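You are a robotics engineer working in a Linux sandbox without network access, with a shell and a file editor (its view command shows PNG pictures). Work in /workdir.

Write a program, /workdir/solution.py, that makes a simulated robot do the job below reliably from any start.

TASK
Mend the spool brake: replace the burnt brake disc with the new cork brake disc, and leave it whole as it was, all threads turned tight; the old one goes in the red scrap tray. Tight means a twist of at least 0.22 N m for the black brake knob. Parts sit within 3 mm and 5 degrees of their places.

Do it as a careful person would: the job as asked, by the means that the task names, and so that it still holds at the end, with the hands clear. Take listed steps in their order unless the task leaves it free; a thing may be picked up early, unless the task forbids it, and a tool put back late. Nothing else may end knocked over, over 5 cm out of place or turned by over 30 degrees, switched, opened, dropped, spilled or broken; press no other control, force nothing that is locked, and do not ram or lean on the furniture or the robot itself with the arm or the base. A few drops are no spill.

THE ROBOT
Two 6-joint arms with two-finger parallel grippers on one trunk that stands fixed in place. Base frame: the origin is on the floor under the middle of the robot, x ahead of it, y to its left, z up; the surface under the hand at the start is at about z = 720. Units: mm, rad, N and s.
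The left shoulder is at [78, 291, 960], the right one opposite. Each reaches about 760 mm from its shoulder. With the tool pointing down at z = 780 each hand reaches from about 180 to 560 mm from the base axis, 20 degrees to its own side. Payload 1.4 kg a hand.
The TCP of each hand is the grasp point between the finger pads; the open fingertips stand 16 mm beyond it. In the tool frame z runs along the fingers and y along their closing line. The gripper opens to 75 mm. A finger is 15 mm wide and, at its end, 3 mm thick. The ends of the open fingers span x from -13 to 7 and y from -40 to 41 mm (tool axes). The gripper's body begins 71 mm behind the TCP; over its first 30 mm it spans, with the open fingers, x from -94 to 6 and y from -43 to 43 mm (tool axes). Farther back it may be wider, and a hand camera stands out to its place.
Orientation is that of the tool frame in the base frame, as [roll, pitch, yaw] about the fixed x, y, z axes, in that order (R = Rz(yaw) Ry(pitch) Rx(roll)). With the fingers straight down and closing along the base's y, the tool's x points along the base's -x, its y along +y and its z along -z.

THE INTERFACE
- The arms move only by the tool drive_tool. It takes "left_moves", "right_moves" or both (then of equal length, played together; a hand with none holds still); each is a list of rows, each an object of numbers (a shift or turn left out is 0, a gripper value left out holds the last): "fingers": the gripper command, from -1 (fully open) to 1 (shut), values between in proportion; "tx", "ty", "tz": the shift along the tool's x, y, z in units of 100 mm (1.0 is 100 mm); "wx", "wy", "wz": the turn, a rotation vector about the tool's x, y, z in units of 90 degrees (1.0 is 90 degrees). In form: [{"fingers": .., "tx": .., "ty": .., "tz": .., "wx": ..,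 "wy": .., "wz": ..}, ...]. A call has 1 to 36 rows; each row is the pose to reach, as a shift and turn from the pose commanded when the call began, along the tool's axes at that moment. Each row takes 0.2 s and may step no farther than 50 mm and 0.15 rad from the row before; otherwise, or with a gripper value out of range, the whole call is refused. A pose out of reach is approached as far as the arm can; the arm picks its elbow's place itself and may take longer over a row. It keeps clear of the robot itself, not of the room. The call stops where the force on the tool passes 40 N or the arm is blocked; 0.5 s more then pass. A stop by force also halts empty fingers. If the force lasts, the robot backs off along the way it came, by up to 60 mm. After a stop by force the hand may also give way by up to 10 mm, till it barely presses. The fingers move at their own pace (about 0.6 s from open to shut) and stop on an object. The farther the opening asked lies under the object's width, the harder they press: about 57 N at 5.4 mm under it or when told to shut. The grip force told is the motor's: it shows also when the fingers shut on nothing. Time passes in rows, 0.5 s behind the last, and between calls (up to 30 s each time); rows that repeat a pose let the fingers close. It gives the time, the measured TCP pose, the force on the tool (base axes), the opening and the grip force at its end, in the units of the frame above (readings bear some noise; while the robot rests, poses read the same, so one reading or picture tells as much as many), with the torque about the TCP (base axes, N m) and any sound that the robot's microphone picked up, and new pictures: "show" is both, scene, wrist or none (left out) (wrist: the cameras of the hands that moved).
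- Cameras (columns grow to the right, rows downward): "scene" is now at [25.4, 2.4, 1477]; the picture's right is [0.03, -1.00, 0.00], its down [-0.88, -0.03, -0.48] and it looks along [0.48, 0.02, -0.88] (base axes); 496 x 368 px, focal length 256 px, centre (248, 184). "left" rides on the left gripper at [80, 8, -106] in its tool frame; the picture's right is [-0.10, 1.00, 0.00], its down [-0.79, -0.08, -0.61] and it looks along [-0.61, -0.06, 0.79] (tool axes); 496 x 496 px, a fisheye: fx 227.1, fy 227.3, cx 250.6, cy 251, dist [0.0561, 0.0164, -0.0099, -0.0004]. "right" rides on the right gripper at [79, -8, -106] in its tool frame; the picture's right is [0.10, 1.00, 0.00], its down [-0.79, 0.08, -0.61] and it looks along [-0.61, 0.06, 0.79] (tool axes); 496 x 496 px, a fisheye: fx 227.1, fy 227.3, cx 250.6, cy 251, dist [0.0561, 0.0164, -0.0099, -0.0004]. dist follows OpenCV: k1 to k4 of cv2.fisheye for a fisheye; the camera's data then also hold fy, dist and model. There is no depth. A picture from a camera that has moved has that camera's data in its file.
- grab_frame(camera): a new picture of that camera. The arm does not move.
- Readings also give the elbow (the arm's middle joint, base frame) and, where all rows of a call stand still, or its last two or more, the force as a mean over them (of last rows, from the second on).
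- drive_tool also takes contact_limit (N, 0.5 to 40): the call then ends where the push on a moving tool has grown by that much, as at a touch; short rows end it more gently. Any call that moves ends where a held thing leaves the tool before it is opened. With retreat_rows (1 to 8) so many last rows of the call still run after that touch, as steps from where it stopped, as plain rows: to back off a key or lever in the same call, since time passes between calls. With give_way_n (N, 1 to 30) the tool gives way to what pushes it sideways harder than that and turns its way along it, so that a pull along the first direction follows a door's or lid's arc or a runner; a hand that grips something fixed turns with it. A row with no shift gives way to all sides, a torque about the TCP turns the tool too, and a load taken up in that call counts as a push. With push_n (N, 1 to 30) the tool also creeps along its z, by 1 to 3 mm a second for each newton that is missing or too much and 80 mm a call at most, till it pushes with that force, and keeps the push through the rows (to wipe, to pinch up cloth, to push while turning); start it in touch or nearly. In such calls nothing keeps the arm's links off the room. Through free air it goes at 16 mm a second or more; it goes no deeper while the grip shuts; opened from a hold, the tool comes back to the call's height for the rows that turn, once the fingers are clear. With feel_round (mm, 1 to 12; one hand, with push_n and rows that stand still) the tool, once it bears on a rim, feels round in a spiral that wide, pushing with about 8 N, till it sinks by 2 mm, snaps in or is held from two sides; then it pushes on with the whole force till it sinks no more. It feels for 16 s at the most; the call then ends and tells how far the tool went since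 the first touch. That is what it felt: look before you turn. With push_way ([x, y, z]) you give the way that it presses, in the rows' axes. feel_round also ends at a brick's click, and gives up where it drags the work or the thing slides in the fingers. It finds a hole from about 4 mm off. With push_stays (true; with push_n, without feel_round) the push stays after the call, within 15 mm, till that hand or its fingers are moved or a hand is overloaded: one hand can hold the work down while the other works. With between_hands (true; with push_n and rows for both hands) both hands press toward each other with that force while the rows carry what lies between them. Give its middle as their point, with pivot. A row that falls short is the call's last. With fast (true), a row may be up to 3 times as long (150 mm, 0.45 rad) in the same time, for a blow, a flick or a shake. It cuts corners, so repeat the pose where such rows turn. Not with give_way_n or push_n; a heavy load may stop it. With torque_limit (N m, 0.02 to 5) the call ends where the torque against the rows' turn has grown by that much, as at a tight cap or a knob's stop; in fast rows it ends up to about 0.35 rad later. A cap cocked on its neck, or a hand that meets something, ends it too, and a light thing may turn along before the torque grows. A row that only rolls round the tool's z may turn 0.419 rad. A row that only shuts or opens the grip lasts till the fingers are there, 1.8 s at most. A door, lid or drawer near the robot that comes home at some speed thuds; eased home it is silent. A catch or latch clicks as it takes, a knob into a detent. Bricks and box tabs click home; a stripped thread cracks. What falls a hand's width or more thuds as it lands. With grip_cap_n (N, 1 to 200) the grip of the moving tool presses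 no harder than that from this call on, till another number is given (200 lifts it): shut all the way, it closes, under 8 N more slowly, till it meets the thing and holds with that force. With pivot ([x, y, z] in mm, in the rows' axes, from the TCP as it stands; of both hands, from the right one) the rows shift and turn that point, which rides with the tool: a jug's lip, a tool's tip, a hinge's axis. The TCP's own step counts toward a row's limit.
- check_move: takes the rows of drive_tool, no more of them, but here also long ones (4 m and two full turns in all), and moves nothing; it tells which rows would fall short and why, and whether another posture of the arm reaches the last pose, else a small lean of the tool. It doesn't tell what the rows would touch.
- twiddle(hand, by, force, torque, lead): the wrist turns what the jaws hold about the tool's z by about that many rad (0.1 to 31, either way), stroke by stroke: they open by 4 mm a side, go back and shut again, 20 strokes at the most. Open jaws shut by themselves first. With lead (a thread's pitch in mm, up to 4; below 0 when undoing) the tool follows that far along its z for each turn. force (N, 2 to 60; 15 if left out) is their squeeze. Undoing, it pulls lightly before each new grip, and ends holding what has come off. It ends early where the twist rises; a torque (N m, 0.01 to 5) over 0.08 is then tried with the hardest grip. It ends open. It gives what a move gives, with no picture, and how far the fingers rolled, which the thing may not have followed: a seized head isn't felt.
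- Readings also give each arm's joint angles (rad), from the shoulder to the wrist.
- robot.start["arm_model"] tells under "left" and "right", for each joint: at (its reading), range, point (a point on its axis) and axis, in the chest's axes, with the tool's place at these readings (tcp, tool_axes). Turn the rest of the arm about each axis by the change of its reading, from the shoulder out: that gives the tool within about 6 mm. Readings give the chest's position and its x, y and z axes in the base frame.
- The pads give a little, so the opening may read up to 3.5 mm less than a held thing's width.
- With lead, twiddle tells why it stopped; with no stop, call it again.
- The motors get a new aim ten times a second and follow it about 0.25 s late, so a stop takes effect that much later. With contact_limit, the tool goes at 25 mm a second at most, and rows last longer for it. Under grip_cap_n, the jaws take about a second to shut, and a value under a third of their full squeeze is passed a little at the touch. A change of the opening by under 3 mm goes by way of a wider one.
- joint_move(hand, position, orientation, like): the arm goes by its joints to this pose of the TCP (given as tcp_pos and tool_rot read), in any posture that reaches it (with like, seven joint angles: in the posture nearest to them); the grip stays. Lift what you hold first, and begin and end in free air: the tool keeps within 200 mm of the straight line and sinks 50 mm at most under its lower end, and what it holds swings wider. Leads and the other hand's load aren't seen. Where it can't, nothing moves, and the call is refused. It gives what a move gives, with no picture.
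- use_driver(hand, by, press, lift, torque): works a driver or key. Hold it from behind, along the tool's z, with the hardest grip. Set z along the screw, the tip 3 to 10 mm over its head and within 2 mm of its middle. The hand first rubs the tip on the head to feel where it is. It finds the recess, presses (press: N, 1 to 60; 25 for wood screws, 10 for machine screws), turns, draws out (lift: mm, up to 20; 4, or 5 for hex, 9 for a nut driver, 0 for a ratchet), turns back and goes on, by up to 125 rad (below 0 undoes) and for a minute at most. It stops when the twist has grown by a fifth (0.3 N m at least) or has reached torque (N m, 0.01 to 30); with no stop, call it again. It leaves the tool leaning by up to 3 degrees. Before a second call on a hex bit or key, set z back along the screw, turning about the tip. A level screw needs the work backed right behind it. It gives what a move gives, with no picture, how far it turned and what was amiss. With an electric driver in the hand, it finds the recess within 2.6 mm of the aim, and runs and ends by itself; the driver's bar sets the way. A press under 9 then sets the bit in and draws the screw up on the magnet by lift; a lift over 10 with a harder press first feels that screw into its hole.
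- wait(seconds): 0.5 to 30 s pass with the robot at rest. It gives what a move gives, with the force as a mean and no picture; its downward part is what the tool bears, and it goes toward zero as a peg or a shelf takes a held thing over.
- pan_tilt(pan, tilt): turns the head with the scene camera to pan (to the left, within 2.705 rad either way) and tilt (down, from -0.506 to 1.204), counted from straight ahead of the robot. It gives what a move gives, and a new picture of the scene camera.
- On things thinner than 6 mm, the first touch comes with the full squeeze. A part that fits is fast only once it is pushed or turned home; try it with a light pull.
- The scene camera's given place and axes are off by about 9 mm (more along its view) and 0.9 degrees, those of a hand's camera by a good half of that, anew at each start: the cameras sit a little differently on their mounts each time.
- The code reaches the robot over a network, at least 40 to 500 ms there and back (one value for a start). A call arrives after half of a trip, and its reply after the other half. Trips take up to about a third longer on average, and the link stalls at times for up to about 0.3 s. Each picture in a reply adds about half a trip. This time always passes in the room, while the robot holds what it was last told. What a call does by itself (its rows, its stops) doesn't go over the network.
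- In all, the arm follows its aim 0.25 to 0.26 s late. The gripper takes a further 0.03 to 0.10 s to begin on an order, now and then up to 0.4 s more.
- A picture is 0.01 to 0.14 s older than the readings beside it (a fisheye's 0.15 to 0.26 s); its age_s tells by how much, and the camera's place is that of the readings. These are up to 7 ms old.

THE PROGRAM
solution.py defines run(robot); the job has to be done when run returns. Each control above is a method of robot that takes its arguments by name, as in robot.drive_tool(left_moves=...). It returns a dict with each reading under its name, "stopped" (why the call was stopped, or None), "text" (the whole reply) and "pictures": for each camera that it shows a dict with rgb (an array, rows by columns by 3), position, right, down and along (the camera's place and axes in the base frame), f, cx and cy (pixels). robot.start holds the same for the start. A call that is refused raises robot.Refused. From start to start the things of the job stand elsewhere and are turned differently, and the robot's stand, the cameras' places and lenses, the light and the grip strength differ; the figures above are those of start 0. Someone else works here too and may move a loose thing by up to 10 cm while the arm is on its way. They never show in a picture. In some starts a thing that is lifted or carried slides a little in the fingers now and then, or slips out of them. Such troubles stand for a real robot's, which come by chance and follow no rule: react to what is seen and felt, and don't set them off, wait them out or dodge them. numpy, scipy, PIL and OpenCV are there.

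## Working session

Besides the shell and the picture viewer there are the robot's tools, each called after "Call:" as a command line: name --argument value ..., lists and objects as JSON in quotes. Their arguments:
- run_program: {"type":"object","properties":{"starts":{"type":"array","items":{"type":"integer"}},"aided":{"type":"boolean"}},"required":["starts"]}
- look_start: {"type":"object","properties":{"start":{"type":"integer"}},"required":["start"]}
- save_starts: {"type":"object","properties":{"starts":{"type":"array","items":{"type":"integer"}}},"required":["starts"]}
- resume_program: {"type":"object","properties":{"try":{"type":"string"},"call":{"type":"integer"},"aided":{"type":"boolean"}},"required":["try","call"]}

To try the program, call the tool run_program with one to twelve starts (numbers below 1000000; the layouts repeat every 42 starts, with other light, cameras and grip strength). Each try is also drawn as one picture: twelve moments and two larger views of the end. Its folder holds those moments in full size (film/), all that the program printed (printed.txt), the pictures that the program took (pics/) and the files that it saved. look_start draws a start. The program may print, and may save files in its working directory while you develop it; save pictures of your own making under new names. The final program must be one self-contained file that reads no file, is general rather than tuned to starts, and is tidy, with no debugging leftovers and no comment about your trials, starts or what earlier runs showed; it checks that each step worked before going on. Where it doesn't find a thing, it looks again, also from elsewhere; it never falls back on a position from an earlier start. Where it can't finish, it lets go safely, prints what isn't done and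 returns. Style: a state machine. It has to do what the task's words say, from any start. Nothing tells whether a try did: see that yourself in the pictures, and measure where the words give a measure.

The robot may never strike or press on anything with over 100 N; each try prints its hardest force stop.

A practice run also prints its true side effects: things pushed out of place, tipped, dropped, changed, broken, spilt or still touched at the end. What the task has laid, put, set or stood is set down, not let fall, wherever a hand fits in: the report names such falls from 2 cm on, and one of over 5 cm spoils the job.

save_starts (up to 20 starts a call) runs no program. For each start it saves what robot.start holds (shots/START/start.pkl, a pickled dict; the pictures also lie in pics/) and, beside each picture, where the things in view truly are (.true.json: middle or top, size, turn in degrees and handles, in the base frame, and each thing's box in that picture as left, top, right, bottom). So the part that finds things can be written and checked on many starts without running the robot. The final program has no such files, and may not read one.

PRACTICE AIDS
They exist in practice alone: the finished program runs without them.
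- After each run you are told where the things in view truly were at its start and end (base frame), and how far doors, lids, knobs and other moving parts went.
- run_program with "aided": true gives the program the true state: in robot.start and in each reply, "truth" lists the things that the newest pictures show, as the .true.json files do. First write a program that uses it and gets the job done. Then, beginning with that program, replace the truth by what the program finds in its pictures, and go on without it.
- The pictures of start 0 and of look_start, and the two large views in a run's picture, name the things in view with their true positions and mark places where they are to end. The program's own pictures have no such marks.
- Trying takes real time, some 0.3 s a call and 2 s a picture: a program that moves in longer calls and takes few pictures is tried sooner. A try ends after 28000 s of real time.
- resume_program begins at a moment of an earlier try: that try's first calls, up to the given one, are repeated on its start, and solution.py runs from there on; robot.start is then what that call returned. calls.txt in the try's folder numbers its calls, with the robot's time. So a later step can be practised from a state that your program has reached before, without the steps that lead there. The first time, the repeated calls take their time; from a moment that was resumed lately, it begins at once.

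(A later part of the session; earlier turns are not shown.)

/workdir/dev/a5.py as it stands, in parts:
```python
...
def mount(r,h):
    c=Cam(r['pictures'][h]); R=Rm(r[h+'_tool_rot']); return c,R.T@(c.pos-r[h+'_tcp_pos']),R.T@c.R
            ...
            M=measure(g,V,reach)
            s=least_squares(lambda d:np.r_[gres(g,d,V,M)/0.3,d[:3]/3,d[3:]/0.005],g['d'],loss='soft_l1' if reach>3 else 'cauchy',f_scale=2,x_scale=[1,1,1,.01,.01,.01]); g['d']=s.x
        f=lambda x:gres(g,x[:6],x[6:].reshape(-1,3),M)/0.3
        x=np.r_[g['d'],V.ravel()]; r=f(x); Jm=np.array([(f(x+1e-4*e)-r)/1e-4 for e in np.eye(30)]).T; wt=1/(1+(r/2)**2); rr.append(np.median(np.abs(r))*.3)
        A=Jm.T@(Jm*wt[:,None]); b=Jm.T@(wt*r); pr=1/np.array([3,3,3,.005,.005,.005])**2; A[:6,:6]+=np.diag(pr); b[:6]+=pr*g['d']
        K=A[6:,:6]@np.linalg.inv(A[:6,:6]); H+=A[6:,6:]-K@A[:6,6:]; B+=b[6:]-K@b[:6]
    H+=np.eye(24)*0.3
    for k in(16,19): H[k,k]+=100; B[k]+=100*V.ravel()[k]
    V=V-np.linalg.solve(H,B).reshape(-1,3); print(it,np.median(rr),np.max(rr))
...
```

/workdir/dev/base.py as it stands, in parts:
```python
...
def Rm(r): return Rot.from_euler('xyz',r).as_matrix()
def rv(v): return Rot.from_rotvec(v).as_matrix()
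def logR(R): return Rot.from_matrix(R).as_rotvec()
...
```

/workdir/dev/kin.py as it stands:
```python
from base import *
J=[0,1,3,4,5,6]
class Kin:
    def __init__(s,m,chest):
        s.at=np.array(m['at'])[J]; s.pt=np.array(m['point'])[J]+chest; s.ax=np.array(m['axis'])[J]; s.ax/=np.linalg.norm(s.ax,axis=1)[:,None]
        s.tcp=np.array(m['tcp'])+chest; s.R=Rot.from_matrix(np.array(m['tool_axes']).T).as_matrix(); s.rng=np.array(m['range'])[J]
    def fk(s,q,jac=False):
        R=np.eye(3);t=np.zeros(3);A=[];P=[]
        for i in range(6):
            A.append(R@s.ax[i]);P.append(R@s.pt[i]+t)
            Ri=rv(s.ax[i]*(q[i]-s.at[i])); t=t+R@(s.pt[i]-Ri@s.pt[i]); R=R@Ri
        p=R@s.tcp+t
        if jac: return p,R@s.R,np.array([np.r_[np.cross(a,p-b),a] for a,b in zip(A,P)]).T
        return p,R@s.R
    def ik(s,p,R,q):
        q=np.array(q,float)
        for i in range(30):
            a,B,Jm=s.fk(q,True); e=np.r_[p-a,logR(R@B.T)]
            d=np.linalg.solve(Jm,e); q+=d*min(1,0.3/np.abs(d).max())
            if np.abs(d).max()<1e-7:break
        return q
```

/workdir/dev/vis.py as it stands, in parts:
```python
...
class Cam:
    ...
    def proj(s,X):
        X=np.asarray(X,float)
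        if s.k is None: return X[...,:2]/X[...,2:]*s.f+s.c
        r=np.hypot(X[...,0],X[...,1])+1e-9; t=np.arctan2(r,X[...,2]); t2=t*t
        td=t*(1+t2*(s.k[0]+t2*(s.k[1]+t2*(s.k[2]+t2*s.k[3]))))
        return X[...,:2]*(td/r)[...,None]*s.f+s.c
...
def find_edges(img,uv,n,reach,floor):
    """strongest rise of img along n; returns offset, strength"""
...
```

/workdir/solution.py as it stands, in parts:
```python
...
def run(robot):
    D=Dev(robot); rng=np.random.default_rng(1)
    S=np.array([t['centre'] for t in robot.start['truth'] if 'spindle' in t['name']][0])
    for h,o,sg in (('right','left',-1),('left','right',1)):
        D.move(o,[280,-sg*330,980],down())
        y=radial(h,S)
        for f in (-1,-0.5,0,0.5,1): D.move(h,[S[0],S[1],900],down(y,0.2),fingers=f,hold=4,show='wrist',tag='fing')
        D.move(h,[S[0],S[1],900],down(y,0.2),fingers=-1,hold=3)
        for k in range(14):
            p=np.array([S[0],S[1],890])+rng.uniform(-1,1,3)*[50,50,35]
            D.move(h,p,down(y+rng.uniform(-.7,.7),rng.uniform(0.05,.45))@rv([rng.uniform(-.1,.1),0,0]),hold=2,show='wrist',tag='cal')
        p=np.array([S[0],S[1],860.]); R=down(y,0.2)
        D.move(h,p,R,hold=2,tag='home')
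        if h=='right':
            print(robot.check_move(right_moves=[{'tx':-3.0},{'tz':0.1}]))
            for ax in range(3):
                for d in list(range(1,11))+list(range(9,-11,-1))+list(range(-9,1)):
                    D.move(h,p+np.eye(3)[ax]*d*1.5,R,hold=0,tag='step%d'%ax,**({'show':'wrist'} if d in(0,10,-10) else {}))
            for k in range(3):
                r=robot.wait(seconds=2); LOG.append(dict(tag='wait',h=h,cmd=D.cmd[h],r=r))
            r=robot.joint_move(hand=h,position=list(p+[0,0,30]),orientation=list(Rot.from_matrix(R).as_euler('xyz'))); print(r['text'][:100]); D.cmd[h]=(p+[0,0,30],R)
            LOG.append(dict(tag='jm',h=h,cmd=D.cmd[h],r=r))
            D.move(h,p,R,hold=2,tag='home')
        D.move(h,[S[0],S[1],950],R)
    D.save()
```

View /workdir/dev/m.png

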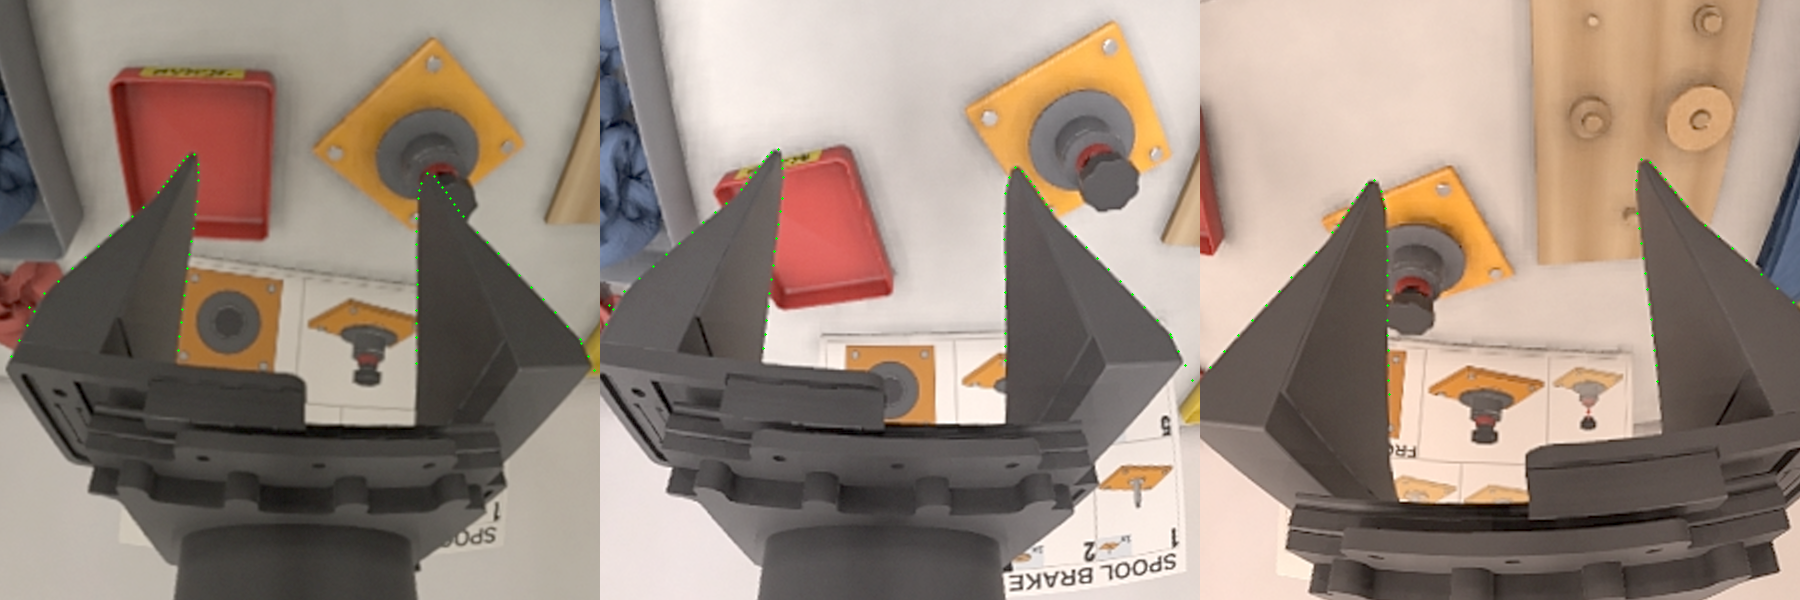

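```bash
cd /workdir/dev; sed -i 's/^SEG=.*/SEG=[(0,1,8),(1,2,14),(6,7,12),(5,6,3),(5,0,1)]; V=np.array([[5.54,2.57,17.48],[5.56,7.51,-10.08],[6.1,24.1,-52],[11,19,-54],[11,19,-73],[4.11,0,17.29],[-7.06,0,14.78],[-45.61,1.82,-28.7]])/; s/for k in(16,19): H/H[8,8]+=1000;H[23,23]+=1000\n    for k in(16,19): H/; s/d\[:3\]\/3,d\[3:\]\/0.005/d[:3]\/4,d[3:]\/0.006/; s/\[3,3,3,.005,.005,.005\]/[4,4,4,.006,.006,.006]/' a5.py; python3 a5.py | tail -11
cat > a6.py <<'E'
from vis import *
from kin import *
np.set_printoptions(precision=2,suppress=True,linewidth=200)
L=pickle.load(open('../runs/005_start0/log.pkl','rb'))
E=[e for e in L[1:] if e['h'] in e['r']['pictures']]
S=np.array([416,-6,720.]); RS=rv([0,0,np.radians(-130)])
def plate(eye,G):
    a,t,r=G[:3]; P=[];T=[]
    f=np.linspace(-60,60,15)
    for k in range(4):
        n=np.array([np.cos(k*np.pi/2),np.sin(k*np.pi/2),0]); tg=np.array([-n[1],n[0],0])
        near=eye@n>a; c=n*(a-r)+[0,0,r+G[5] if near else t-r]; v=c-eye; m=np.cross(tg,v); m/=np.linalg.norm(m); m*=np.sign(m@n)
        P.append(c+r*m+f[:,None]*tg); T.append(np.tile(m,(len(f),1)))
    return np.vstack(P),np.vstack(T)
def bolts(G): return np.array([[sx*G[3],sy*G[3],G[4]] for sx in(-1,1) for sy in(-1,1)])
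def pose(e,x): return e['p']+x[:3],rv(x[3:6])@e['R']
def meas(e,x,G,reach):
    c=e['c'];p,R=pose(e,x); P,N=plate(p,G); uv=c.proj((P-p)@R); n=c.proj((P+N*0.1-p)@R)-uv
    t=np.roll(uv,-1,0)-uv; t[14::15]=t[13::15]; t/=np.linalg.norm(t,axis=1)[:,None]; m=np.c_[t[:,1],-t[:,0]]; n=m*np.sign((m*n).sum(1))[:,None]
    I=c.rgb[...,2].astype(float)-c.rgb[...,0]; off,ok,b=find_edges(I,uv,n,reach,8); q=uv+off[:,None]*n
    ok&=ndi.map_coordinates(c.rgb.max(2),(q+3*n).T[::-1],order=1)>70
    B=[];okb=[]
    for X in bolts(G):
        u=c.proj((X-p)@R); rad=227*8/np.linalg.norm(X-p); yy,xx=np.mgrid[:496,:496]; good=reach<6
        for i in range(3):
            d=np.hypot(xx-u[0],yy-u[1]); ring=(d>rad+1)&(d<rad+2.5); ins=d<rad+1
            if not ins.any() or not ring.any(): good=False;break
            ch=-I[ins]/(c.rgb[...,0][ins]+1.); o=np.median(-I[ring]/(c.rgb[...,0][ring]+1.)); w=np.clip((o-ch)/o*2-0.4,0,1)
            if w.sum()<3: good=False;break
            u=np.array([w@xx[ins],w@yy[ins]])/w.sum()
        good=good and np.percentile(c.rgb[...,0][ring],8)>70
        B.append(u);okb.append(good)
    return q,n,ok,np.array(B),np.array(okb)
def res(e,x,G,M):
    q,n,ok,B,okb=M; c=e['c'];p,R=pose(e,x)
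    return np.r_[((c.proj((plate(p,G)[0]-p)@R)-q)*n).sum(1)[ok],(c.proj((bolts(G)-p)@R)-B)[okb].ravel()*1.5]
G=np.array([70,12,2,56,15,0.])
for e in E:
    c=e['c']=Cam(e['r']['pictures'][e['h']]); e['p']=RS.T@(c.pos-S); e['R']=RS.T@c.R; e['x']=np.zeros(6)
for it in range(4):
    H=np.zeros((6,6));Bv=np.zeros(6);rr=[]
    for e in E:
        for reach in((25,15,8,4,3) if it==0 else (3,)):
            M=meas(e,e['x'],G,reach); e['x']=least_squares(lambda x:np.r_[res(e,x,G,M),x[:3]/20,x[3:]/.1],e['x'],loss='soft_l1',f_scale=.5,x_scale=[1,1,1,.01,.01,.01]).x
        f=lambda x:res(e,x[:6],x[6:],M); x=np.r_[e['x'],G]; r=f(x); Jm=np.array([(f(x+1e-4*u)-r)/1e-4 for u in np.eye(12)]).T; wt=1/(1+(r/.5)**2); rr.append(np.median(np.abs(r)))
        A=Jm.T@(Jm*wt[:,None]); b=Jm.T@(wt*r); K=A[6:,:6]@np.linalg.inv(A[:6,:6]); H+=A[6:,6:]-K@A[:6,6:]; Bv+=b[6:]-K@b[:6]; e['n']=(M[2].sum(),M[4].sum())
    H+=np.diag([1e6,.1,.1,.1,.1,1e6]); G=G-np.linalg.solve(H,Bv); print(G,np.median(rr),np.max(rr))
MOUNT={'right':np.array([-0.81,-2.54,-4.73,.0035,0,.005]),'left':np.array([-1.84,-.13,-6,-.0014,.005,.0037])}
out=[]
for e in E:
    p,R=pose(e,e['x']); p=S+RS@p; R=RS@R; h=e['h']; r=e['r']; c=e['c']; Rt=Rm(r[h+'_tool_rot']); d=MOUNT[h]
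    mp=Rt.T@(c.pos-r[h+'_tcp_pos'])+d[:3]; mR=rv(d[3:])@Rt.T@c.R; Rtrue=R@mR.T; ptrue=p-Rtrue@mp
    out.append((h,e['tag'],np.array(r[h+'_joint angles'])[J],np.array(r[h+'_tcp_pos']),Rt,ptrue,Rtrue))
    if e['tag']!='fing': print(h[0],e['tag'],np.round(r[h+'_tcp_pos']),ptrue-r[h+'_tcp_pos'],np.degrees(logR(Rtrue@Rt.T)),*e['n'])
pickle.dump(out,open('cal0.pkl','wb'))
E
python3 a6.py
```

```text
4 0.07994639646038176 0.1288518814138595
5 0.0806847723807965 0.13015677897310216
array([[  5.58,   2.74,  16.3 ],
       [  5.52,   7.54, -10.34],
       [  6.03,  24.33, -52.  ],
       [ 11.  ,  19.  , -54.  ],
       [ 11.  ,  19.  , -73.  ],
       [  4.94,   0.29,  17.17],
       [ -7.02,  -0.26,  14.92],
       [-46.08,   1.91, -28.7 ]])
[-0.29 -0.28 -0.08 -0.14  0.01  0.01] [ 0.28  0.09  0.12 -0.1   0.   -0.08] [4.29 2.85 4.77 0.26 0.28 0.26] [-0.76 -2.33 -4.76  0.24 -0.01  0.36] [-1.96 -0.51 -6.   -0.19  0.33  0.11]
[70.   15.06  7.47 55.37 15.25  0.  ] 0.08444870001971483 0.141705183378998
[ 70.   401.4  344.33  38.87 194.58  -0.  ] 0.06076978219620311 0.1373228904466557Traceback (most recent call last):
  File "/workdir/dev/a6.py", line 46, in <module>
    A=Jm.T@(Jm*wt[:,None]); b=Jm.T@(wt*r); K=A[6:,:6]@np.linalg.inv(A[:6,:6]); H+=A[6:,6:]-K@A[:6,6:]; Bv+=b[6:]-K@b[:6]; e['n']=(M[2].sum(),M[4].sum())
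                                                      ~~~~~~~~~~~~~^^^^^^^^^^
    ainv = _umath_linalg.inv(a, signature=signature)
    raise LinAlgError("Singular matrix")
numpy.linalg.LinAlgError: Singular matrix
```

```bash
cd /workdir/dev; sed -i 's/H+=np.diag(\[1e6,.1,.1,.1,.1,1e6\])/H+=np.diag([1e6,1e6,1e6,.1,.1,1e6])/' a6.py; python3 a6.py
```

```text
[70.   12.    2.   55.95 14.67  0.  ] 0.08444870001971483 0.141705183378998
[70.   12.    2.   55.93 14.52  0.  ] 0.07790329164779894 0.14184727973021954
[70.   12.    2.   55.92 14.46  0.  ] 0.07758947981212455 0.13912837867291805
[70.   12.    2.   55.91 14.43  0.  ] 0.08048274850454742 0.1388334598791261
r cal [417.  37. 866.] [-6.28  3.53  2.99] [ 1.85 -1.54 -3.83] 59 4
r cal [447. -14. 891.] [-4.76  9.09  5.63] [ 3.13 -2.28 -3.24] 55 3
r cal [400.  22. 878.] [-6.63  5.26  3.3 ] [ 2.24 -2.46 -3.92] 54 3
r cal [387. -28. 905.] [-7.35  7.04  4.53] [ 3.39 -2.54 -3.29] 53 3
r cal [439.   1. 894.] [ 6.2  19.53 24.98] [ 5.32 -5.84 -3.55] 60 4
r cal [395. -59. 896.] [-8.66  1.96  6.66] [ 2.91 -1.81 -3.24] 53 4
r cal [351. -16. 890.] [-9.99  7.89  6.76] [ 3.43 -2.74 -3.45] 52 3
r cal [405. -41. 918.] [-7.36  3.87  6.56] [ 3.25 -1.88 -3.36] 53 4
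r cal [363.  13. 906.] [-7.91  4.2   5.01] [ 2.84 -1.6  -3.83] 54 3
r cal [366. -59. 914.] [-9.09 -0.12  7.98] [ 2.57 -1.26 -3.1 ] 53 4
r cal [374. -66. 902.] [-8.9  -0.33  7.6 ] [ 2.84 -1.41 -3.11] 53 4
r cal [367.  -5. 914.] [-8.    3.35  4.64] [ 2.34 -1.81 -3.84] 54 4
r cal [435. -24. 902.] [-4.51  8.77  5.38] [ 3.3  -2.42 -3.23] 56 3
r cal [428.  20. 904.] [-6.15  5.66  7.03] [ 3.28 -1.68 -3.54] 52 3
r step0 [412. -17. 865.] [-6.88  4.86  5.4 ] [ 2.76 -1.76 -3.46] 52 4
r step0 [398. -18. 861.] [-5.09  3.17  4.99] [ 2.7  -1.52 -3.7 ] 51 4
r step0 [383. -17. 860.] [-5.54  2.64  4.9 ] [ 2.92 -1.68 -3.65] 52 3
r step0 [397. -17. 864.] [-8.79  4.61  4.95] [ 2.92 -1.78 -3.45] 52 3
r step1 [397.  -3. 864.] [-6.54  2.97  5.14] [ 2.89 -1.87 -3.67] 52 3
r step1 [397. -17. 861.] [-7.7   4.58  5.4 ] [ 2.84 -1.82 -3.46] 52 3
r step1 [398. -31. 861.] [-7.22  4.3   5.27] [ 2.81 -1.74 -3.44] 52 4
r step1 [399. -19. 865.] [-5.88  2.69  5.23] [ 2.8  -1.65 -3.7 ] 52 4
r step2 [398. -19. 874.] [-6.05  3.46  5.31] [ 2.81 -1.74 -3.64] 53 4
r step2 [399. -18. 866.] [-6.85  3.4   5.43] [ 2.82 -1.78 -3.63] 52 3
r step2 [399. -16. 850.] [-6.41  3.23  6.67] [ 2.92 -1.88 -3.66] 52 3
r step2 [397. -18. 858.] [-6.79  3.44  5.19] [ 2.79 -1.87 -3.64] 52 3
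l cal [447. -42. 903.] [ -6.67  20.55 -10.7 ] [3.23 3.86 0.98] 60 4
l cal [426. -27. 879.] [5.89 9.88 3.72] [0.78 0.92 0.99] 56 3
l cal [359.  11. 876.] [-1.03 13.27 -2.52] [1.54 1.88 0.81] 53 3
l cal [434.  20. 909.] [-1.83  9.05 -1.07] [1.77 1.84 0.69] 54 3
l cal [466. -25. 875.] [  9.28   8.87 -11.62] [1.98 0.49 5.08] 9 0
l cal [426. -31. 881.] [10.65  3.83 10.35] [0.2  0.   0.87] 55 4
l cal [402.  37. 897.] [-2.56  9.33 -0.84] [1.65 1.74 0.71] 52 3
l cal [363. -30. 872.] [ 1.84 12.62 -0.88] [2.05 1.71 0.86] 52 4
l cal [438.  39. 900.] [-2.18  8.38 -0.88] [1.44 2.38 0.6 ] 54 4
l cal [417.   6. 858.] [ 1.03 10.88  0.14] [1.95 2.08 1.07] 52 4
l cal [394.  31. 870.] [-1.69 10.15 -0.96] [1.48 2.33 0.59] 52 4
l cal [444.   2. 870.] [-0.37  8.03 -0.52] [1.99 2.52 0.73] 60 4
l cal [369. -10. 865.] [-0.19 12.36 -2.34] [1.52 1.86 0.83] 51 3
l cal [407.  25. 888.] [-2.01  9.71  0.22] [1.64 1.78 0.8 ] 45 3
```

```bash
cd /workdir/dev; cat > a7.py <<'E'
from kin import *
from scipy.optimize import least_squares
np.set_printoptions(precision=1,suppress=True,linewidth=200)
L=pickle.load(open('../runs/005_start0/log.pkl','rb')); O=pickle.load(open('cal0.pkl','rb'))
for h in('right','left'):
    K=Kin(L[0]['r']['arm_model'][h],np.array([0,0,960.])); D=[o for o in O if o[0]==h and o[1]!='fing']
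    def res(x):
        o=[]
        for _,_,q,p,R,pt,Rt in D:
            a,A=K.fk(q+x[:6]); b,B=K.fk(q); o.append(np.r_[pt-p-(a-b)-x[6:9],np.degrees(logR(Rt@R.T@B@A.T))*4])
        return np.array(o)
    s=least_squares(lambda x:np.r_[res(x).ravel(),x[6:]*.3,x[:6]*10],np.zeros(9),loss='cauchy',f_scale=2); print(h,np.degrees(s.x[:6]),s.x[6:])
    for d,r in list(zip(D,res(s.x)))[:18]: print('  ',np.degrees(d[2]),r[:3],r[3:]/4)
E
python3 a7.py
```

```text
right [ 0.2 -0.4  2.  -4.7  0.   3.8] [-12.4  -6.1   9.8]
   [ 44.   57.2  44.7  69.8  84.3 -30.8] [ 0.9 -0.9 -1.8] [-0.5  0.  -0.2]
   [ 37.6  42.6  65.9  55.5 101.7  33.6] [-0.4  4.4 -0.9] [-0.1  0.2  0.2]
   [42.6 53.9 48.5 71.4 89.7  7.2] [-0.8 -0.4 -0.7] [-0.3 -0.5 -0.3]
   [41.6 34.2 76.2 58.4 99.5 18.6] [-1.4  2.2 -0.1] [ 0.2 -0.3  0.3]
   [39.6 66.8 20.  88.  98.  17.9] [ 9.2 12.5 20.9] [ 2.5 -3.3  0.1]
   [ 37.3  24.7  93.3  43.7  88.  -23.5] [-0.8 -0.2  0.5] [ 0.1 -0.2  0.2]
   [ 46.7  27.5  90.4  49.6 105.5  40.9] [-3.5  3.1  1.2] [-0.2 -0.5 -0. ]
   [38.2 30.3 79.8 53.1 92.9 -2.1] [-0.9  0.1  0.8] [0.2 0.  0.1]
   [ 48.3  38.5  69.   62.6  92.3 -14. ] [ 0.3 -0.5  0.7] [-0.1  0.1 -0.2]
   [ 36.5  16.  101.7  41.2  78.2 -30.3] [-0.9 -1.6  1.2] [ 0.  -0.2  0.2]
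   [ 34.6  17.5 102.6  38.4  79.6 -21.6] [-1.  -1.9  0.6] [ 0.2 -0.2  0.2]
   [ 45.9  37.7  68.6  66.6  87.3 -30.6] [ 0.  -0.4  0.7] [-0.2 -0.1 -0.2]
   [ 38.7  39.9  68.   58.  105.1  35.5] [-0.2  3.9 -0.5] [-0.1  0.2  0.2]
   [40.8 39.2 69.4 50.  94.9 20.3] [-0.2  0.9 -0.5] [-0.1  0.  -0.2]
   [39.1 40.6 75.  51.  90.7 -0.5] [-0.   1.1 -0.1] [-0.   0.1  0.1]
   [40.  38.7 79.  49.3 90.7  0.2] [ 2.1 -0.5 -0.4] [-0.1  0.3 -0.1]
   [41.4 36.2 83.4 47.5 90.8  1.5] [ 2.  -1.  -0.5] [ 0.1  0.1 -0.1]
   [40.3 37.8 79.8 48.9 90.7  0.6] [-1.5  0.9 -0.5] [0.1 0.  0.1]
left [-0.6 -1.   2.1  1.5  0.1  0.2] [ 7.7 -3.1  0.9]
   [ 42.3  66.9  17.6  82.1  88.2 -16.8] [ -9.7  11.7 -11.1] [1.4 2.  0.2]
   [ 42.9  56.7  42.9  71.8  85.9 -29. ] [ 4.4 -0.2  3.2] [-1.1 -0.9  0.2]
   [44.5 29.1 91.2 44.7 98.5 28.3] [-0.2  1.6 -0.3] [-0.3  0.1  0. ]
   [37.8 40.5 65.2 58.5 90.9 -7.3] [-0.9 -1.   0.5] [ 0.1 -0.2 -0.1]
   [ 38.6  69.1  19.5  80.   82.8 -27.8] [  7.1   0.2 -12.2] [ 0.4 -1.6  4.2]
   [42.1 44.8 64.7 51.6 90.6  2.7] [10.3 -7.  12.2] [-1.6 -1.9  0. ]
   [38.  34.3 77.9 54.4 89.7 -5.1] [-0.8 -0.9  0.6] [-0.  -0.2 -0.1]
   [47.  42.4 70.1 57.  88.8 -0.8] [ 0.9  1.3 -0.5] [0.1 0.  0. ]
   [33.  37.7 72.2 53.9 90.6 19.8] [-0.  -0.9  1. ] [-0.   0.3 -0.2]
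   [40.4 50.2 59.8 62.3 94.4  7.2] [ 1.2  0.6 -0.5] [0.2 0.2 0.3]
   [39.9 36.  81.4 51.6 99.9 27.9] [-0.1 -0.6  0. ] [-0.2  0.4 -0.2]
   [35.3 59.7 39.6 74.8 90.2 30. ] [-0.8 -0.6 -1.6] [ 0.4  0.5 -0.1]
   [42.4 36.4 82.3 48.9 91.8 36.2] [ 0.4  1.3 -0.9] [-0.3  0.   0. ]
   [ 36.5  39.8  71.1  58.2  82.2 -11.2] [-0.5 -0.1  0.9] [ 0.  -0.3 -0. ]
```

```bash
mkdir -p /workdir/src; cd /workdir/src; cat > 10_geometry.py <<'E'
import cv2
import numpy as np
from scipy import ndimage
from scipy.optimize import least_squares
from scipy.spatial.transform import Rotation

UP = np.array([0.0, 0.0, 1.0])
DEG = np.pi / 180


# ---------------------------------------------------------------- geometry

def turn(vector):
    return cv2.Rodrigues(np.asarray(vector, float))[0]


def turn_vector(matrix):
    return Rotation.from_matrix(matrix).as_rotvec()


def pose(position=(0, 0, 0), axes=None):
    frame = np.eye(4)
    frame[:3, 3] = position
    if axes is not None:
        frame[:3, :3] = axes
    return frame


def inverse(frame):
    return pose(-frame[:3, :3].T @ frame[:3, 3], frame[:3, :3].T)


def carry(frame, points):
    """Points given in a frame, expressed in that frame's parent."""
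    return np.asarray(points, float) @ frame[:3, :3].T + frame[:3, 3]


def shifted(frame, shift):
    return pose(frame[:3, 3] + shift, frame[:3, :3])


def raised(frame, height):
    return shifted(frame, height * UP)


def swung(frame, point, vector):
    """The frame turned by a rotation vector about a point."""
    axes = turn(vector)
    return pose(point + axes @ (frame[:3, 3] - point), axes @ frame[:3, :3])


def gap(a, b):
    """Distance and angle between two poses."""
    return (np.linalg.norm(a[:3, 3] - b[:3, 3]),
            np.linalg.norm(turn_vector(a[:3, :3].T @ b[:3, :3])))


def line(a, b, step=35.0, angle=0.11):
    """Evenly spaced poses from a (left out) to b."""
    distance, twist = gap(a, b)
    count = int(max(distance / step, twist / angle)) + 1
    vector = turn_vector(b[:3, :3] @ a[:3, :3].T)
    return [pose(a[:3, 3] + (b[:3, 3] - a[:3, 3]) * share, turn(vector * share) @ a[:3, :3])
            for share in np.arange(1, count + 1) / count]


def unit(vectors):
    return vectors / (np.linalg.norm(vectors, axis=-1, keepdims=True) + 1e-12)


def heading(angle):
    return np.array([np.cos(angle), np.sin(angle), 0.0])


def tool_axes(yaw, lean):
    """Fingers down and leaning forward along the heading, their closing line level."""
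    return turn([0, 0, yaw]) @ turn([0, -lean, 0]) @ np.diag([-1.0, 1.0, -1.0])


class Kinematics:
    JOINTS = [0, 1, 3, 4, 5, 6]
    LEAST_ELBOW = 0.80

    def __init__(self, model, chest):
        self.home = np.array(model["at"])[self.JOINTS]
        self.limits = np.array(model["range"])[self.JOINTS]
        self.points = carry(chest, model["point"])[self.JOINTS]
        self.axes = unit(np.array(model["axis"])[self.JOINTS] @ chest[:3, :3].T)
        axes = Rotation.from_matrix(np.array(model["tool_axes"]).T).as_matrix()
        self.tool = chest @ pose(model["tcp"], axes)
        self.shoulder = self.points[0]

    def forward(self, angles):
        frame, axes, points = np.eye(4), [], []
        for point, axis, angle in zip(self.points, self.axes, angles - self.home):
            axes.append(frame[:3, :3] @ axis)
            points.append(carry(frame, point))
            frame = frame @ swung(np.eye(4), point, axis * angle)
        frame = frame @ self.tool
        axes = np.array(axes)
        return frame, np.hstack([np.cross(axes, frame[:3, 3] - np.array(points)), axes]).T

    def solve(self, target):
        """Joint angles for a pose, or None where it is out of comfortable reach."""
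        angles = self.home.copy()
        for _ in range(25):
            frame, jacobian = self.forward(angles)
            error = np.r_[target[:3, 3] - frame[:3, 3],
                          turn_vector(target[:3, :3] @ frame[:3, :3].T)]
            step = np.linalg.lstsq(jacobian, error, rcond=None)[0]
            largest = np.abs(step).max()
            angles += step * min(1.0, 0.4 / (largest + 1e-12))
            if largest < 1e-4:
                inside = np.all((angles > self.limits[:, 0] + 0.06)
                                & (angles < self.limits[:, 1] - 0.06))
                return angles if inside and angles[2] > self.LEAST_ELBOW else None
        return None

    def bearing(self, point):
        return np.arctan2(point[1] - self.shoulder[1], point[0] - self.shoulder[0])

E
cat > 20_view.py <<'E'

# ---------------------------------------------------------------- pictures

class View:
    """A picture, with the pose of its camera as well as that is known."""

    def __init__(self, picture, frame=None):
        self.rgb = np.asarray(picture["rgb"], np.float32)
        self.focal = np.array([picture["f"], picture.get("fy", picture["f"])])
        self.centre = np.array([picture["cx"], picture["cy"]])
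        self.dist = picture.get("dist")
        axes = np.array([picture["right"], picture["down"], picture["along"]]).T
        told = pose(picture["position"], Rotation.from_matrix(axes).as_matrix())
        self.frame = told if frame is None else frame
        self.bright = self.rgb.max(axis=2)
        self.hidden = np.zeros(self.bright.shape, np.uint8)
        if self.dist is not None:
            rows, columns = np.indices(self.bright.shape)
            self.hidden[np.hypot(columns - self.centre[0], rows - self.centre[1]) > 262] = 1

    def _spread(self, angle):
        return 1 + sum(k * angle ** (2 * n + 2) for n, k in enumerate(self.dist))

    def project(self, points):
        """Pixels of points given in the camera's frame."""
        if self.dist is None:
            return points[..., :2] / np.maximum(points[..., 2:], 1.0) * self.focal + self.centre
        radius = np.hypot(points[..., 0], points[..., 1]) + 1e-9
        angle = np.minimum(np.arctan2(radius, points[..., 2]), 1.5)
        scale = angle * self._spread(angle) / radius
        return points[..., :2] * scale[..., None] * self.focal + self.centre

    def pixels(self, points):
        """Pixels of points given in the base frame."""
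        return self.project(carry(inverse(self.frame), points))

    def sample(self, image, pixels, order=1, outside=0.0):
        return ndimage.map_coordinates(image, [pixels[..., 1], pixels[..., 0]],
                                       order=order, cval=outside)

    def shows(self, pixels):
        return self.sample(self.hidden, pixels, order=0, outside=1) == 0

    def edges(self, image, pixels, normals, reach, floor):
        """Where the image rises most steeply along each normal, and whether it does at all."""
        steps = np.arange(-reach - 2, reach + 2.01, 0.5)
        across = normals[:, ::-1] * [-1, 1]
        spots = pixels[:, None] + steps[:, None] * normals[:, None]
        profile = sum(self.sample(image, spots + side * across[:, None]) for side in (-1, 0, 1)) / 3
        slope = 2 * ndimage.gaussian_filter1d(profile, 1.5, axis=1, order=1, mode="nearest")
        peak = (slope >= np.roll(slope, 1, 1)) & (slope > np.roll(slope, -1, 1)) & (slope > floor)
        peak[:, :4] = peak[:, -4:] = False
        best = np.where(peak, slope * np.exp(-0.5 * (steps / reach) ** 2), -1).argmax(1)
        best = np.clip(best, 1, len(steps) - 2)
        index = np.arange(len(pixels))
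        before, at, after = (slope[index, best + k] for k in (-1, 0, 1))
        fine = np.clip(0.5 * (before - after) / np.minimum(before - 2 * at + after, -1e-9), -1, 1)
        return pixels + (steps[best] + 0.5 * fine)[:, None] * normals, peak[index, best]

    def normals(self, points, along, outward):
        """Pixels of edge points (camera frame) and the edges' outward normals in the picture."""
        pixels = self.project(points)
        normals = unit(self.project(points + 0.1 * along) - pixels)[:, ::-1] * [-1, 1]
        side = ((self.project(points + 0.1 * outward) - pixels) * normals).sum(1)
        return pixels, normals * np.where(side < 0, -1, 1)[:, None]


def nudge(change):
    return pose(change[:3], turn(change[3:]))


def robust_fit(misfit, start, spread, tolerance):
    """Parameters that make the misfit (pixels) small; spread is how far each may stray from 0."""
    values = np.array(start, float)
    for _ in range(8):
        residual = misfit(values)
        jacobian = np.array([(misfit(values + 1e-3 * step) - residual) / 1e-3
                             for step in np.diag(spread)]).T
        weight = 1 / (1 + (residual / tolerance) ** 2) / (0.6 * tolerance) ** 2
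        normal = jacobian.T @ (jacobian * weight[:, None]) + np.eye(len(values))
        step = np.linalg.solve(normal, jacobian.T @ (weight * residual) + values / spread)
        values -= step * spread
        if np.abs(step).max() < 1e-3:
            break
    return values


# ---------------------------------------------------------------- the fingers in a hand's camera

# Corners of a finger's outline in tool axes, y counted outward from its pad.
FINGER = np.array([[5.58, 2.74, 16.3], [5.52, 7.54, -10.34], [6.03, 24.33, -52.0],
                   [4.94, 0.29, 17.17], [-7.02, -0.26, 14.92], [-46.08, 1.91, -28.7]])
FINGER_EDGES = [(0, 1, 8, 1), (1, 2, 14, 1), (4, 5, 12, -1), (3, 4, 3, -1), (3, 0, 1, 0)]
FINGERTIP = np.array([-1.0, 0.0, 16.0])


def finger_corners(corners, width, side):
    return (corners + [0, width / 2, 0]) * [1, side, 1]


def finger_outline(width):
    points, along, outward = [], [], []
    for side in (-1, 1):
        corners = finger_corners(FINGER, width, side)
        for first, last, count, way in FINGER_EDGES:
            for share in np.arange(1, count + 1) / (count + 1):
                points.append(corners[first] + share * (corners[last] - corners[first]))
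                along.append(unit(corners[last] - corners[first]))
                outward.append([0, side * way, way == 0])
    return np.array(points), np.array(along), np.array(outward, float)


def fit_mount(views, mount, width):
    """The camera's true place on the hand, from the outline of the open fingers."""
    points, along, outward = finger_outline(width)
    spread = np.array([4.5, 4.5, 4.5, 0.006, 0.006, 0.006])
    change = np.zeros(6)
    for reach in (24, 12, 6, 3, 3):
        to_camera = inverse(mount @ nudge(change))
        axes = to_camera[:3, :3].T
        found = []
        for view in views:
            pixels, normals = view.normals(carry(to_camera, points), along @ axes, outward @ axes)
            spots, good = view.edges(view.bright, pixels, normals, reach, 6)
            good &= view.sample(view.bright, spots - 2 * normals) < 90
            found.append((spots, normals, good))

        def misfit(values):
            pixels = views[0].project(carry(inverse(mount @ nudge(values)), points))
            return np.concatenate([((pixels - spots) * normals).sum(1)[good]
                                   for spots, normals, good in found])

        change = robust_fit(misfit, change, spread, max(0.5, reach / 5))
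    share = np.sum(np.abs(misfit(change)) < 0.6) / (len(points) * len(views))
    return mount @ nudge(change), share


def hide_fingers(view, mount, width):
    """Marks what the hand itself covers in its camera's picture."""
    to_camera = inverse(mount)
    root = np.array([[8, 30, -72.0], [-70, 0, -58.0], [-30, 26, -72.0]])
    shapes = [np.array([[x, y, -66.0] for x in (-90, -20, 10) for y in (-65, 0, 65)]
                       + [[x, y, -130.0] for x in (-60, 0) for y in (-45, 45)])]
    for side in (-1, 1):
        corners = finger_corners(np.vstack([FINGER, root]), width, side)
        pad = finger_corners(np.array([[5.5, 0, -10.0], [5.5, 0, -60.0]]), width, side)
        shapes.append(np.vstack([corners[[0, 1, 3, 4, 5]], pad[:1]]))
        shapes.append(np.vstack([corners[[1, 2, 5, 6, 7, 8]], pad]))
    mask = np.zeros_like(view.hidden)
    for shape in shapes:
        hull = cv2.convexHull(np.int32(np.round(view.project(carry(to_camera, shape)))))
        cv2.fillConvexPoly(mask, hull, 1)
    view.hidden |= cv2.dilate(mask, np.ones((5, 5), np.uint8))

E
cat > 30_stand.py <<'E'

# ---------------------------------------------------------------- finding the stand

TABLE = 720.0
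PLATE_HALF, PLATE_HEIGHT, PLATE_BEVEL = 70.0, 12.0, 2.0
BOLTS = np.array([[x, y, 14.5] for x in (-56, 56) for y in (-56, 56)])


def slab_outline(eye, half, height, bevel, count=15):
    """Silhouette of a rectangular slab with rounded edges, seen from a point of its frame."""
    points, along, outward = [], [], []
    for side in range(4):
        normal, tangent = heading(side * np.pi / 2), heading((side + 1) * np.pi / 2)
        depth, length = half[side % 2], half[1 - side % 2] - 10
        core = normal * (depth - bevel) + UP * (bevel if eye @ normal > depth else height - bevel)
        out = unit(np.cross(tangent, core - eye))
        out *= np.sign(out @ normal)
        points.append(core + bevel * out + np.linspace(-length, length, count)[:, None] * tangent)
        along.append(np.tile(tangent, (count, 1)))
        outward.append(np.tile(out, (count, 1)))
    return np.vstack(points), np.vstack(along), np.vstack(outward)


def find_bolt(view, pixel, radius):
    """Middle of a steel bolt head on the orange plate, or None."""
    span = int(radius + 5)
    offsets = np.stack(np.meshgrid(*[np.arange(-span, span + 1.0)] * 2), -1).reshape(-1, 2)
    distance = np.linalg.norm(offsets, axis=1)
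    inner, rim = distance < radius + 1, (distance > radius + 1) & (distance < radius + 2.5)
    for _ in range(3):
        spots = pixel + offsets
        red, blue = (view.sample(view.rgb[..., k], spots) for k in (0, 2))
        colour = (red - blue) / (red + 1)
        plate = np.median(colour[rim])
        weight = np.clip((1 - colour[inner] / max(plate, 0.1)) * 2 - 0.4, 0, 1)
        if plate < 0.4 or weight.sum() < 0.25 * radius ** 2:
            return None
        pixel = weight @ spots[inner] / weight.sum()
    clear = view.shows(spots[rim]).all() and np.percentile(red[rim], 8) > 0.55 * np.median(red[rim])
    return pixel if clear else None


def fit_slab(view, frame, shape, image, floor, reaches, bolts=()):
    """A slab's pose in the camera's frame, and how many outline points on each side bear it out.

    The guess may be well off sideways, as the hand's pose and the slab's place both are unsure."""
    guess = inverse(view.frame) @ frame
    spread = np.array([15, 15, 8, 0.05, 0.05, 0.1])
    change = np.zeros(6)
    for reach in reaches:
        seen = guess @ nudge(change)
        points, along, outward = slab_outline(inverse(seen)[:3, 3], *shape)
        axes = seen[:3, :3].T
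        pixels, normals = view.normals(carry(seen, points), along @ axes, outward @ axes)
        spots, good = view.edges(image, pixels, normals, reach, floor)
        good &= view.shows(spots + 2 * normals) & view.shows(spots - 2 * normals)
        good &= view.sample(view.bright, spots + 3 * normals) > 0.4 * np.median(view.bright)
        heads = []
        for bolt in bolts if reach < 6 else ():
            middle = carry(seen, bolt)
            pixel = find_bolt(view, view.project(middle), 8 * view.focal[0] / np.linalg.norm(middle))
            if pixel is not None:
                heads.append((bolt, pixel))

        def misfit(values):
            moved = guess @ nudge(values)
            outline = ((view.project(carry(moved, points)) - spots) * normals).sum(1)[good]
            return np.concatenate([outline] + [view.project(carry(moved, bolt)) - pixel
                                               for bolt, pixel in heads for _ in range(2)])

        change = robust_fit(misfit, change, spread, max(0.5, reach / 5))
    good[good] = np.abs(misfit(change)[:good.sum()]) < 0.8
    return guess @ nudge(change), good.reshape(4, -1).sum(1)


def fit_stand(view, frame, reaches=(24, 12, 6, 3, 3)):
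    """The stand's pose in the camera's frame, or None."""
    shape = ((PLATE_HALF, PLATE_HALF), PLATE_HEIGHT, PLATE_BEVEL)
    seen, support = fit_slab(view, frame, shape, view.rgb[..., 2] - view.rgb[..., 0], 7, reaches, BOLTS)
    return seen if support.sum() >= 24 and np.sort(support)[1] >= 4 else None

E
cat > 50_hand.py <<'E'

# ---------------------------------------------------------------- an arm with its hand

class Trouble(Exception):
    """A step did not work."""


class Hand:
    """Poses are true ones: the readings, corrected by what the hand's camera last saw."""

    def __init__(self, robot, side):
        self.robot, self.side = robot, side
        start = robot.start
        chest = pose(start["chest position"],
                     Rotation.from_matrix(np.array(start["chest axes"]).T).as_matrix())
        self.arm = Kinematics(start["arm_model"][side], chest)
        self.take(start)
        self.command = self.reading
        self.offset, self.tilt = np.zeros(3), np.eye(3)
        self.mount = inverse(self.reading) @ View(start["pictures"][side]).frame

    def take(self, reply):
        self.reply = reply
        axes = Rotation.from_euler("xyz", reply[self.side + "_tool_rot"]).as_matrix()
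        self.reading = pose(reply[self.side + "_tcp_pos"], axes)
        self.width = reply[self.side + "_width"]
        self.force = np.array(reply[self.side + "_ft_force"])
        self.moment = np.array(reply[self.side + "_moment"])

    @property
    def pose(self):
        return pose(self.reading[:3, 3] + self.offset, self.tilt @ self.reading[:3, :3])

    @property
    def aim(self):
        return pose(self.command[:3, 3] + self.offset, self.tilt @ self.command[:3, :3])

    def as_read(self, frame):
        return pose(frame[:3, 3] - self.offset, self.tilt.T @ frame[:3, :3])

    def reaches(self, *frames):
        return all(self.arm.solve(self.as_read(frame)) is not None for frame in frames)

    def correct(self, camera):
        """Takes in the camera's true pose."""
        true = camera @ inverse(self.mount)
        self.offset = true[:3, 3] - self.reading[:3, 3]
        self.tilt = true[:3, :3] @ self.reading[:3, :3].T

    def drive(self, frames, opening=None, **options):
        """Runs through the poses; tells why it stopped, if it did."""
        frames = [self.as_read(frame) for frame in frames]
        for first in range(0, len(frames), 36):
            batch, rows = frames[first:first + 36], []
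            for frame in batch:
                step = inverse(self.command) @ frame
                values = np.r_[step[:3, 3] / 100, turn_vector(step[:3, :3]) / (90 * DEG)]
                rows.append(dict(zip(("tx", "ty", "tz", "wx", "wy", "wz"), values.tolist())))
                if opening is not None:
                    rows[-1]["fingers"] = float(np.clip(1 - opening / 37.5, -1, 1))
            self.take(self.robot.drive_tool(**{self.side + "_moves": rows}, **options))
            if self.reply["stopped"]:
                self.command = self.reading
                return self.reply["stopped"]
            self.command = batch[-1]
        return None

    def go(self, *stations, step=35.0, rest=0, **options):
        frames, last = [], self.aim
        for station in stations:
            frames += line(last, station, step)
            last = station
        return self.drive(frames + [last] * rest, **options)

    def look(self):
        reply = self.robot.grab_frame(camera=self.side)
        if self.side + "_tcp_pos" in reply:
            self.take(reply)
        view = View(reply["pictures"][self.side], self.pose @ self.mount)
        hide_fingers(view, self.mount, self.width)
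        return view

E
cat > ../dev/build.sh <<'E'
#!/bin/bash
# build.sh lib            -> dev/lib.py ; build.sh exp.py -> solution.py from library + experiment
cd /workdir; cat src/[1-8]*.py > dev/lib.py
if [ "$1" = final ]; then cat src/*.py > solution.py
elif [ -n "$1" ]; then cat src/[1-8]*.py dev/rec.py dev/$1 > solution.py; fi
E
chmod +x ../dev/build.sh
cat > ../dev/rec.py <<'E'

import pickle
np.set_printoptions(precision=1,suppress=True,linewidth=200)
LOG=[]; TRUTH={}
class Rec:
    def __init__(s,robot):
        s._r=robot; s.start=robot.start; s.Refused=robot.Refused; s._t(robot.start)
    def _t(s,r):
        for t in r.get('truth') or []: TRUTH[t['name']]=t
    def __getattr__(s,n):
        def f(**kw):
            r=getattr(s._r,n)(**kw); s._t(r); LOG.append(dict(call=n,kw=kw,r=r)); return r
        return f
_look=Hand.look
def look(self,*a,**k):
    v=_look(self,*a,**k); LOG[-1].update(side=self.side,frame=v.frame.copy(),mount=self.mount.copy(),width=self.width); return v
Hand.look=look
def tr(n):
    t=[v for k,v in TRUTH.items() if n in k and 'centre' in v]; return t[0] if t else None
def trs(n):
    t=tr(n); return (t['centre'],t['yaw'],t['tilt']) if t else None
def run(robot):
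    try: main(Rec(robot))
    finally:
        pickle.dump(LOG,open('log.pkl','wb')); print('.\n'*3+'-'*2500 if 0 else '')
E
cat > ../dev/e2.py <<'E'
def main(robot):
    H=Hand(robot,'right'); O=Hand(robot,'left')
    t=tr('spindle'); S=pose(t['centre'][:2]+[720],turn([0,0,t['yaw']*DEG])); C=S[:3,3]
    O.go(pose([280,330,980],tool_axes(0,0)))
    yaw=H.arm.bearing(C)
    def grip(z,lean=0.18,yaw=yaw,c=C): 
        A=tool_axes(yaw,lean); return pose(np.r_[c[:2],z]-A@FINGERTIP,A)
    H.go(grip(880),rest=2); v=H.look()
    H.mount,sh=fit_mount([v,View(robot.start['pictures']['right'])],H.mount,75); print('mount',H.mount[:3,3],sh)
    def see():
        v=H.look(); s=fit_stand(v,S)
        if s is None: print('no stand'); return
        H.correct(S@inverse(s))
    def servo(T,n=3):
        aim=T
        for i in range(n):
            via=swung(shifted(aim,12*UP+6*T[:3,1]),T[:3,3],UP*0.03)
            H.go(via,aim,step=6,rest=1); see(); e=T[:3,3]-H.pose[:3,3]; w=turn_vector(T[:3,:3]@H.pose[:3,:3].T); print('  servo',e,w/DEG,H.offset)
            aim=pose(H.aim[:3,3]+e,turn(w)@H.aim[:3,:3])
        return aim
    def st(s): print(s,H.reply['stopped'],'tip',carry(H.pose,FINGERTIP)-C,'w',H.width,'F',H.force,'M',H.moment*100)
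    see(); print(H.offset,turn_vector(H.tilt)/DEG)
    a=servo(grip(825,0),4)
    H.go(raised(a,-26),step=6,rest=1,opening=60); see(); st('down')
    H.drive([H.aim]*4,opening=0); see(); st('shut'); print(trs('knob'))
    for i in range(6):
        r=robot.twiddle(hand='right',by=-6.28,lead=-1.25,force=25); H.take(r); H.command=H.reading; print(r['text'].split('clock')[0],[ (k,v) for k,v in r.items() if not k.startswith(('left','right','chest','head','text','truth','pictures'))]); see(); st('tw'); print(trs('knob'))
        if H.width<46: break
    H.go(raised(H.aim,30),step=8,rest=1); see(); st('up'); print(trs('knob'))
E
../dev/build.sh e2.py
```

```text
(no output)
```

Call:
run_program --starts '[0]' --aided true

```text
start 0: the program ran to its end; ended at 414 s after 30 calls; force stops 0; side effects: none; picture: runs/006_start0/film.png
truly, at the start (base frame, mm): orange spindle stand middle [416.0, -6.0, 761.0], turned -130.0 degrees; new cork brake disc middle [339.0, 273.0, 745.0], turned -89.0 degrees; grey spool hub middle [416.0, -6.0, 762.0], turned -130.0 degrees; red spring bush middle [416.0, -6.0, 786.0], turned -130.0 degrees; black brake knob middle [416.0, -6.0, 804.0], turned -130.0 degrees; brake scrap top [429.0, -202.0, 724.0], turned -93.0 degrees; red scrap tray middle [429.0, -202.0, 735.0], turned -93.0 degrees; peg board middle [365.0, 231.0, 735.0], turned -89.0 degrees; blue work t-shirt middle [382.0, -442.0, 768.0]; spool brake leaflet middle [680.0, -71.0, 853.0], turned -100.0 degrees; grey laundry tray middle [360.0, -450.0, 750.0], turned 180.0 degrees
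truly, at the end (base frame, mm): orange spindle stand middle [416.0, -6.0, 761.0], turned -130.0 degrees; new cork brake disc middle [339.0, 273.0, 745.0], turned -89.0 degrees; grey spool hub middle [416.0, -6.0, 762.0], turned -131.0 degrees; red spring bush middle [416.0, -5.0, 786.0], turned -131.0 degrees; black brake knob middle [416.0, -6.0, 804.0], turned -34.0 degrees; brake scrap top [429.0, -202.0, 724.0], turned -93.0 degrees; red scrap tray middle [429.0, -202.0, 735.0], turned -93.0 degrees; peg board middle [365.0, 231.0, 735.0], turned -89.0 degrees; spool brake leaflet middle [680.0, -71.0, 853.0], turned -100.0 degrees; folded blue t-shirt middle [377.0, 518.0, 749.0], turned -89.0 degrees; folded blue t-shirt middle [382.0, 522.0, 729.0], turned -91.0 degrees; blue work t-shirt middle [382.0, -442.0, 768.0]
mount [  78.7  -10.6 -110.8] 0.868421052631579
[-6.   3.4  5.1] [ 2.6 -2.1 -4. ]
  servo [-0.8 -6.9 -2.5] [-0.5  2.3 -0.7] [-7.   6.2  3.6]
  servo [7.9 1.5 3.1] [ 1.1 -0.2 -0.7] [-9.8  2.1  0.1]
  servo [ 8.4  1.1 -0.4] [ 1.   0.2 -1. ] [-11.4   2.5  -0.6]
  servo [10.6  2.9 -3. ] [ 0.8 -0.1 -1.4] [-11.7   1.9  -0.4]
down None tip [ 0.8  2.1 87.4] w 59.9 F [0.1 0.  1.3] M [-6.  2.  1.]
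shut None tip [ 1.6  1.3 86.1] w 41.3 F [-3.9 -1.2  3.7] M [ 17. -64.   1.]
([416.0, -6.0, 804.0], -131.0, 0)
 [('stopped', None), ('clock', 82.8), ('fingers rolled', -1.676), ('strokes', 5)]
tw None tip [-0.4 -1.3 92.1] w 75.3 F [-1.1  0.9 -0.1] M [ 1. -2. -2.]
([416.0, -6.0, 804.0], -36.0, 0)
 [('stopped', None), ('clock', 145.0), ('fingers rolled', -0.052), ('strokes', 3)]
tw None tip [-1.8 -1.8 75.9] w 75.3 F [-0.2 -1.5 -0.5] M [0. 0. 2.]
([416.0, -6.0, 804.0], -35.0, 0)
 [('stopped', None), ('clock', 213.2), ('fingers rolled', -0.052), ('strokes', 3)]
tw None tip [-2.6  1.5 61.5] w 74.7 F [-0.1  0.5 -1. ] M [-2.  1.  0.]
([416.0, -6.0, 804.0], -34.0, 0)
 [('stopped', None), ('clock', 279.0), ('fingers rolled', -0.052), ('strokes', 3)]
tw None tip [-6.7  2.6 39.1] w 74.9 F [-0.8 -0.5 -1.3] M [5. 2. 1.]
([416.0, -6.0, 804.0], -34.0, 0)
 [('stopped', None), ('clock', 342.6), ('fingers rolled', -0.052), ('strokes', 3)]
tw None tip [-8.2  3.1 37.4] w 74.9 F [-0.5 -0.7  0.2] M [ 5. -5.  0.]
([416.0, -6.0, 804.0], -34.0, 0)
 [('stopped', None), ('clock', 411.4), ('fingers rolled', -0.052), ('strokes', 3)]
tw None tip [-10.3   4.2  39.6] w 74.9 F [ 0.7 -1.2  0.1] M [ 1. -2.  1.]
([416.0, -6.0, 804.0], -34.0, 0)
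up None tip [-12.6   1.8  63.7] w 74.9 F [ 0.9 -0.1  0. ] M [ 3. -1. -2.]
([416.0, -6.0, 804.0], -34.0, 0)
```

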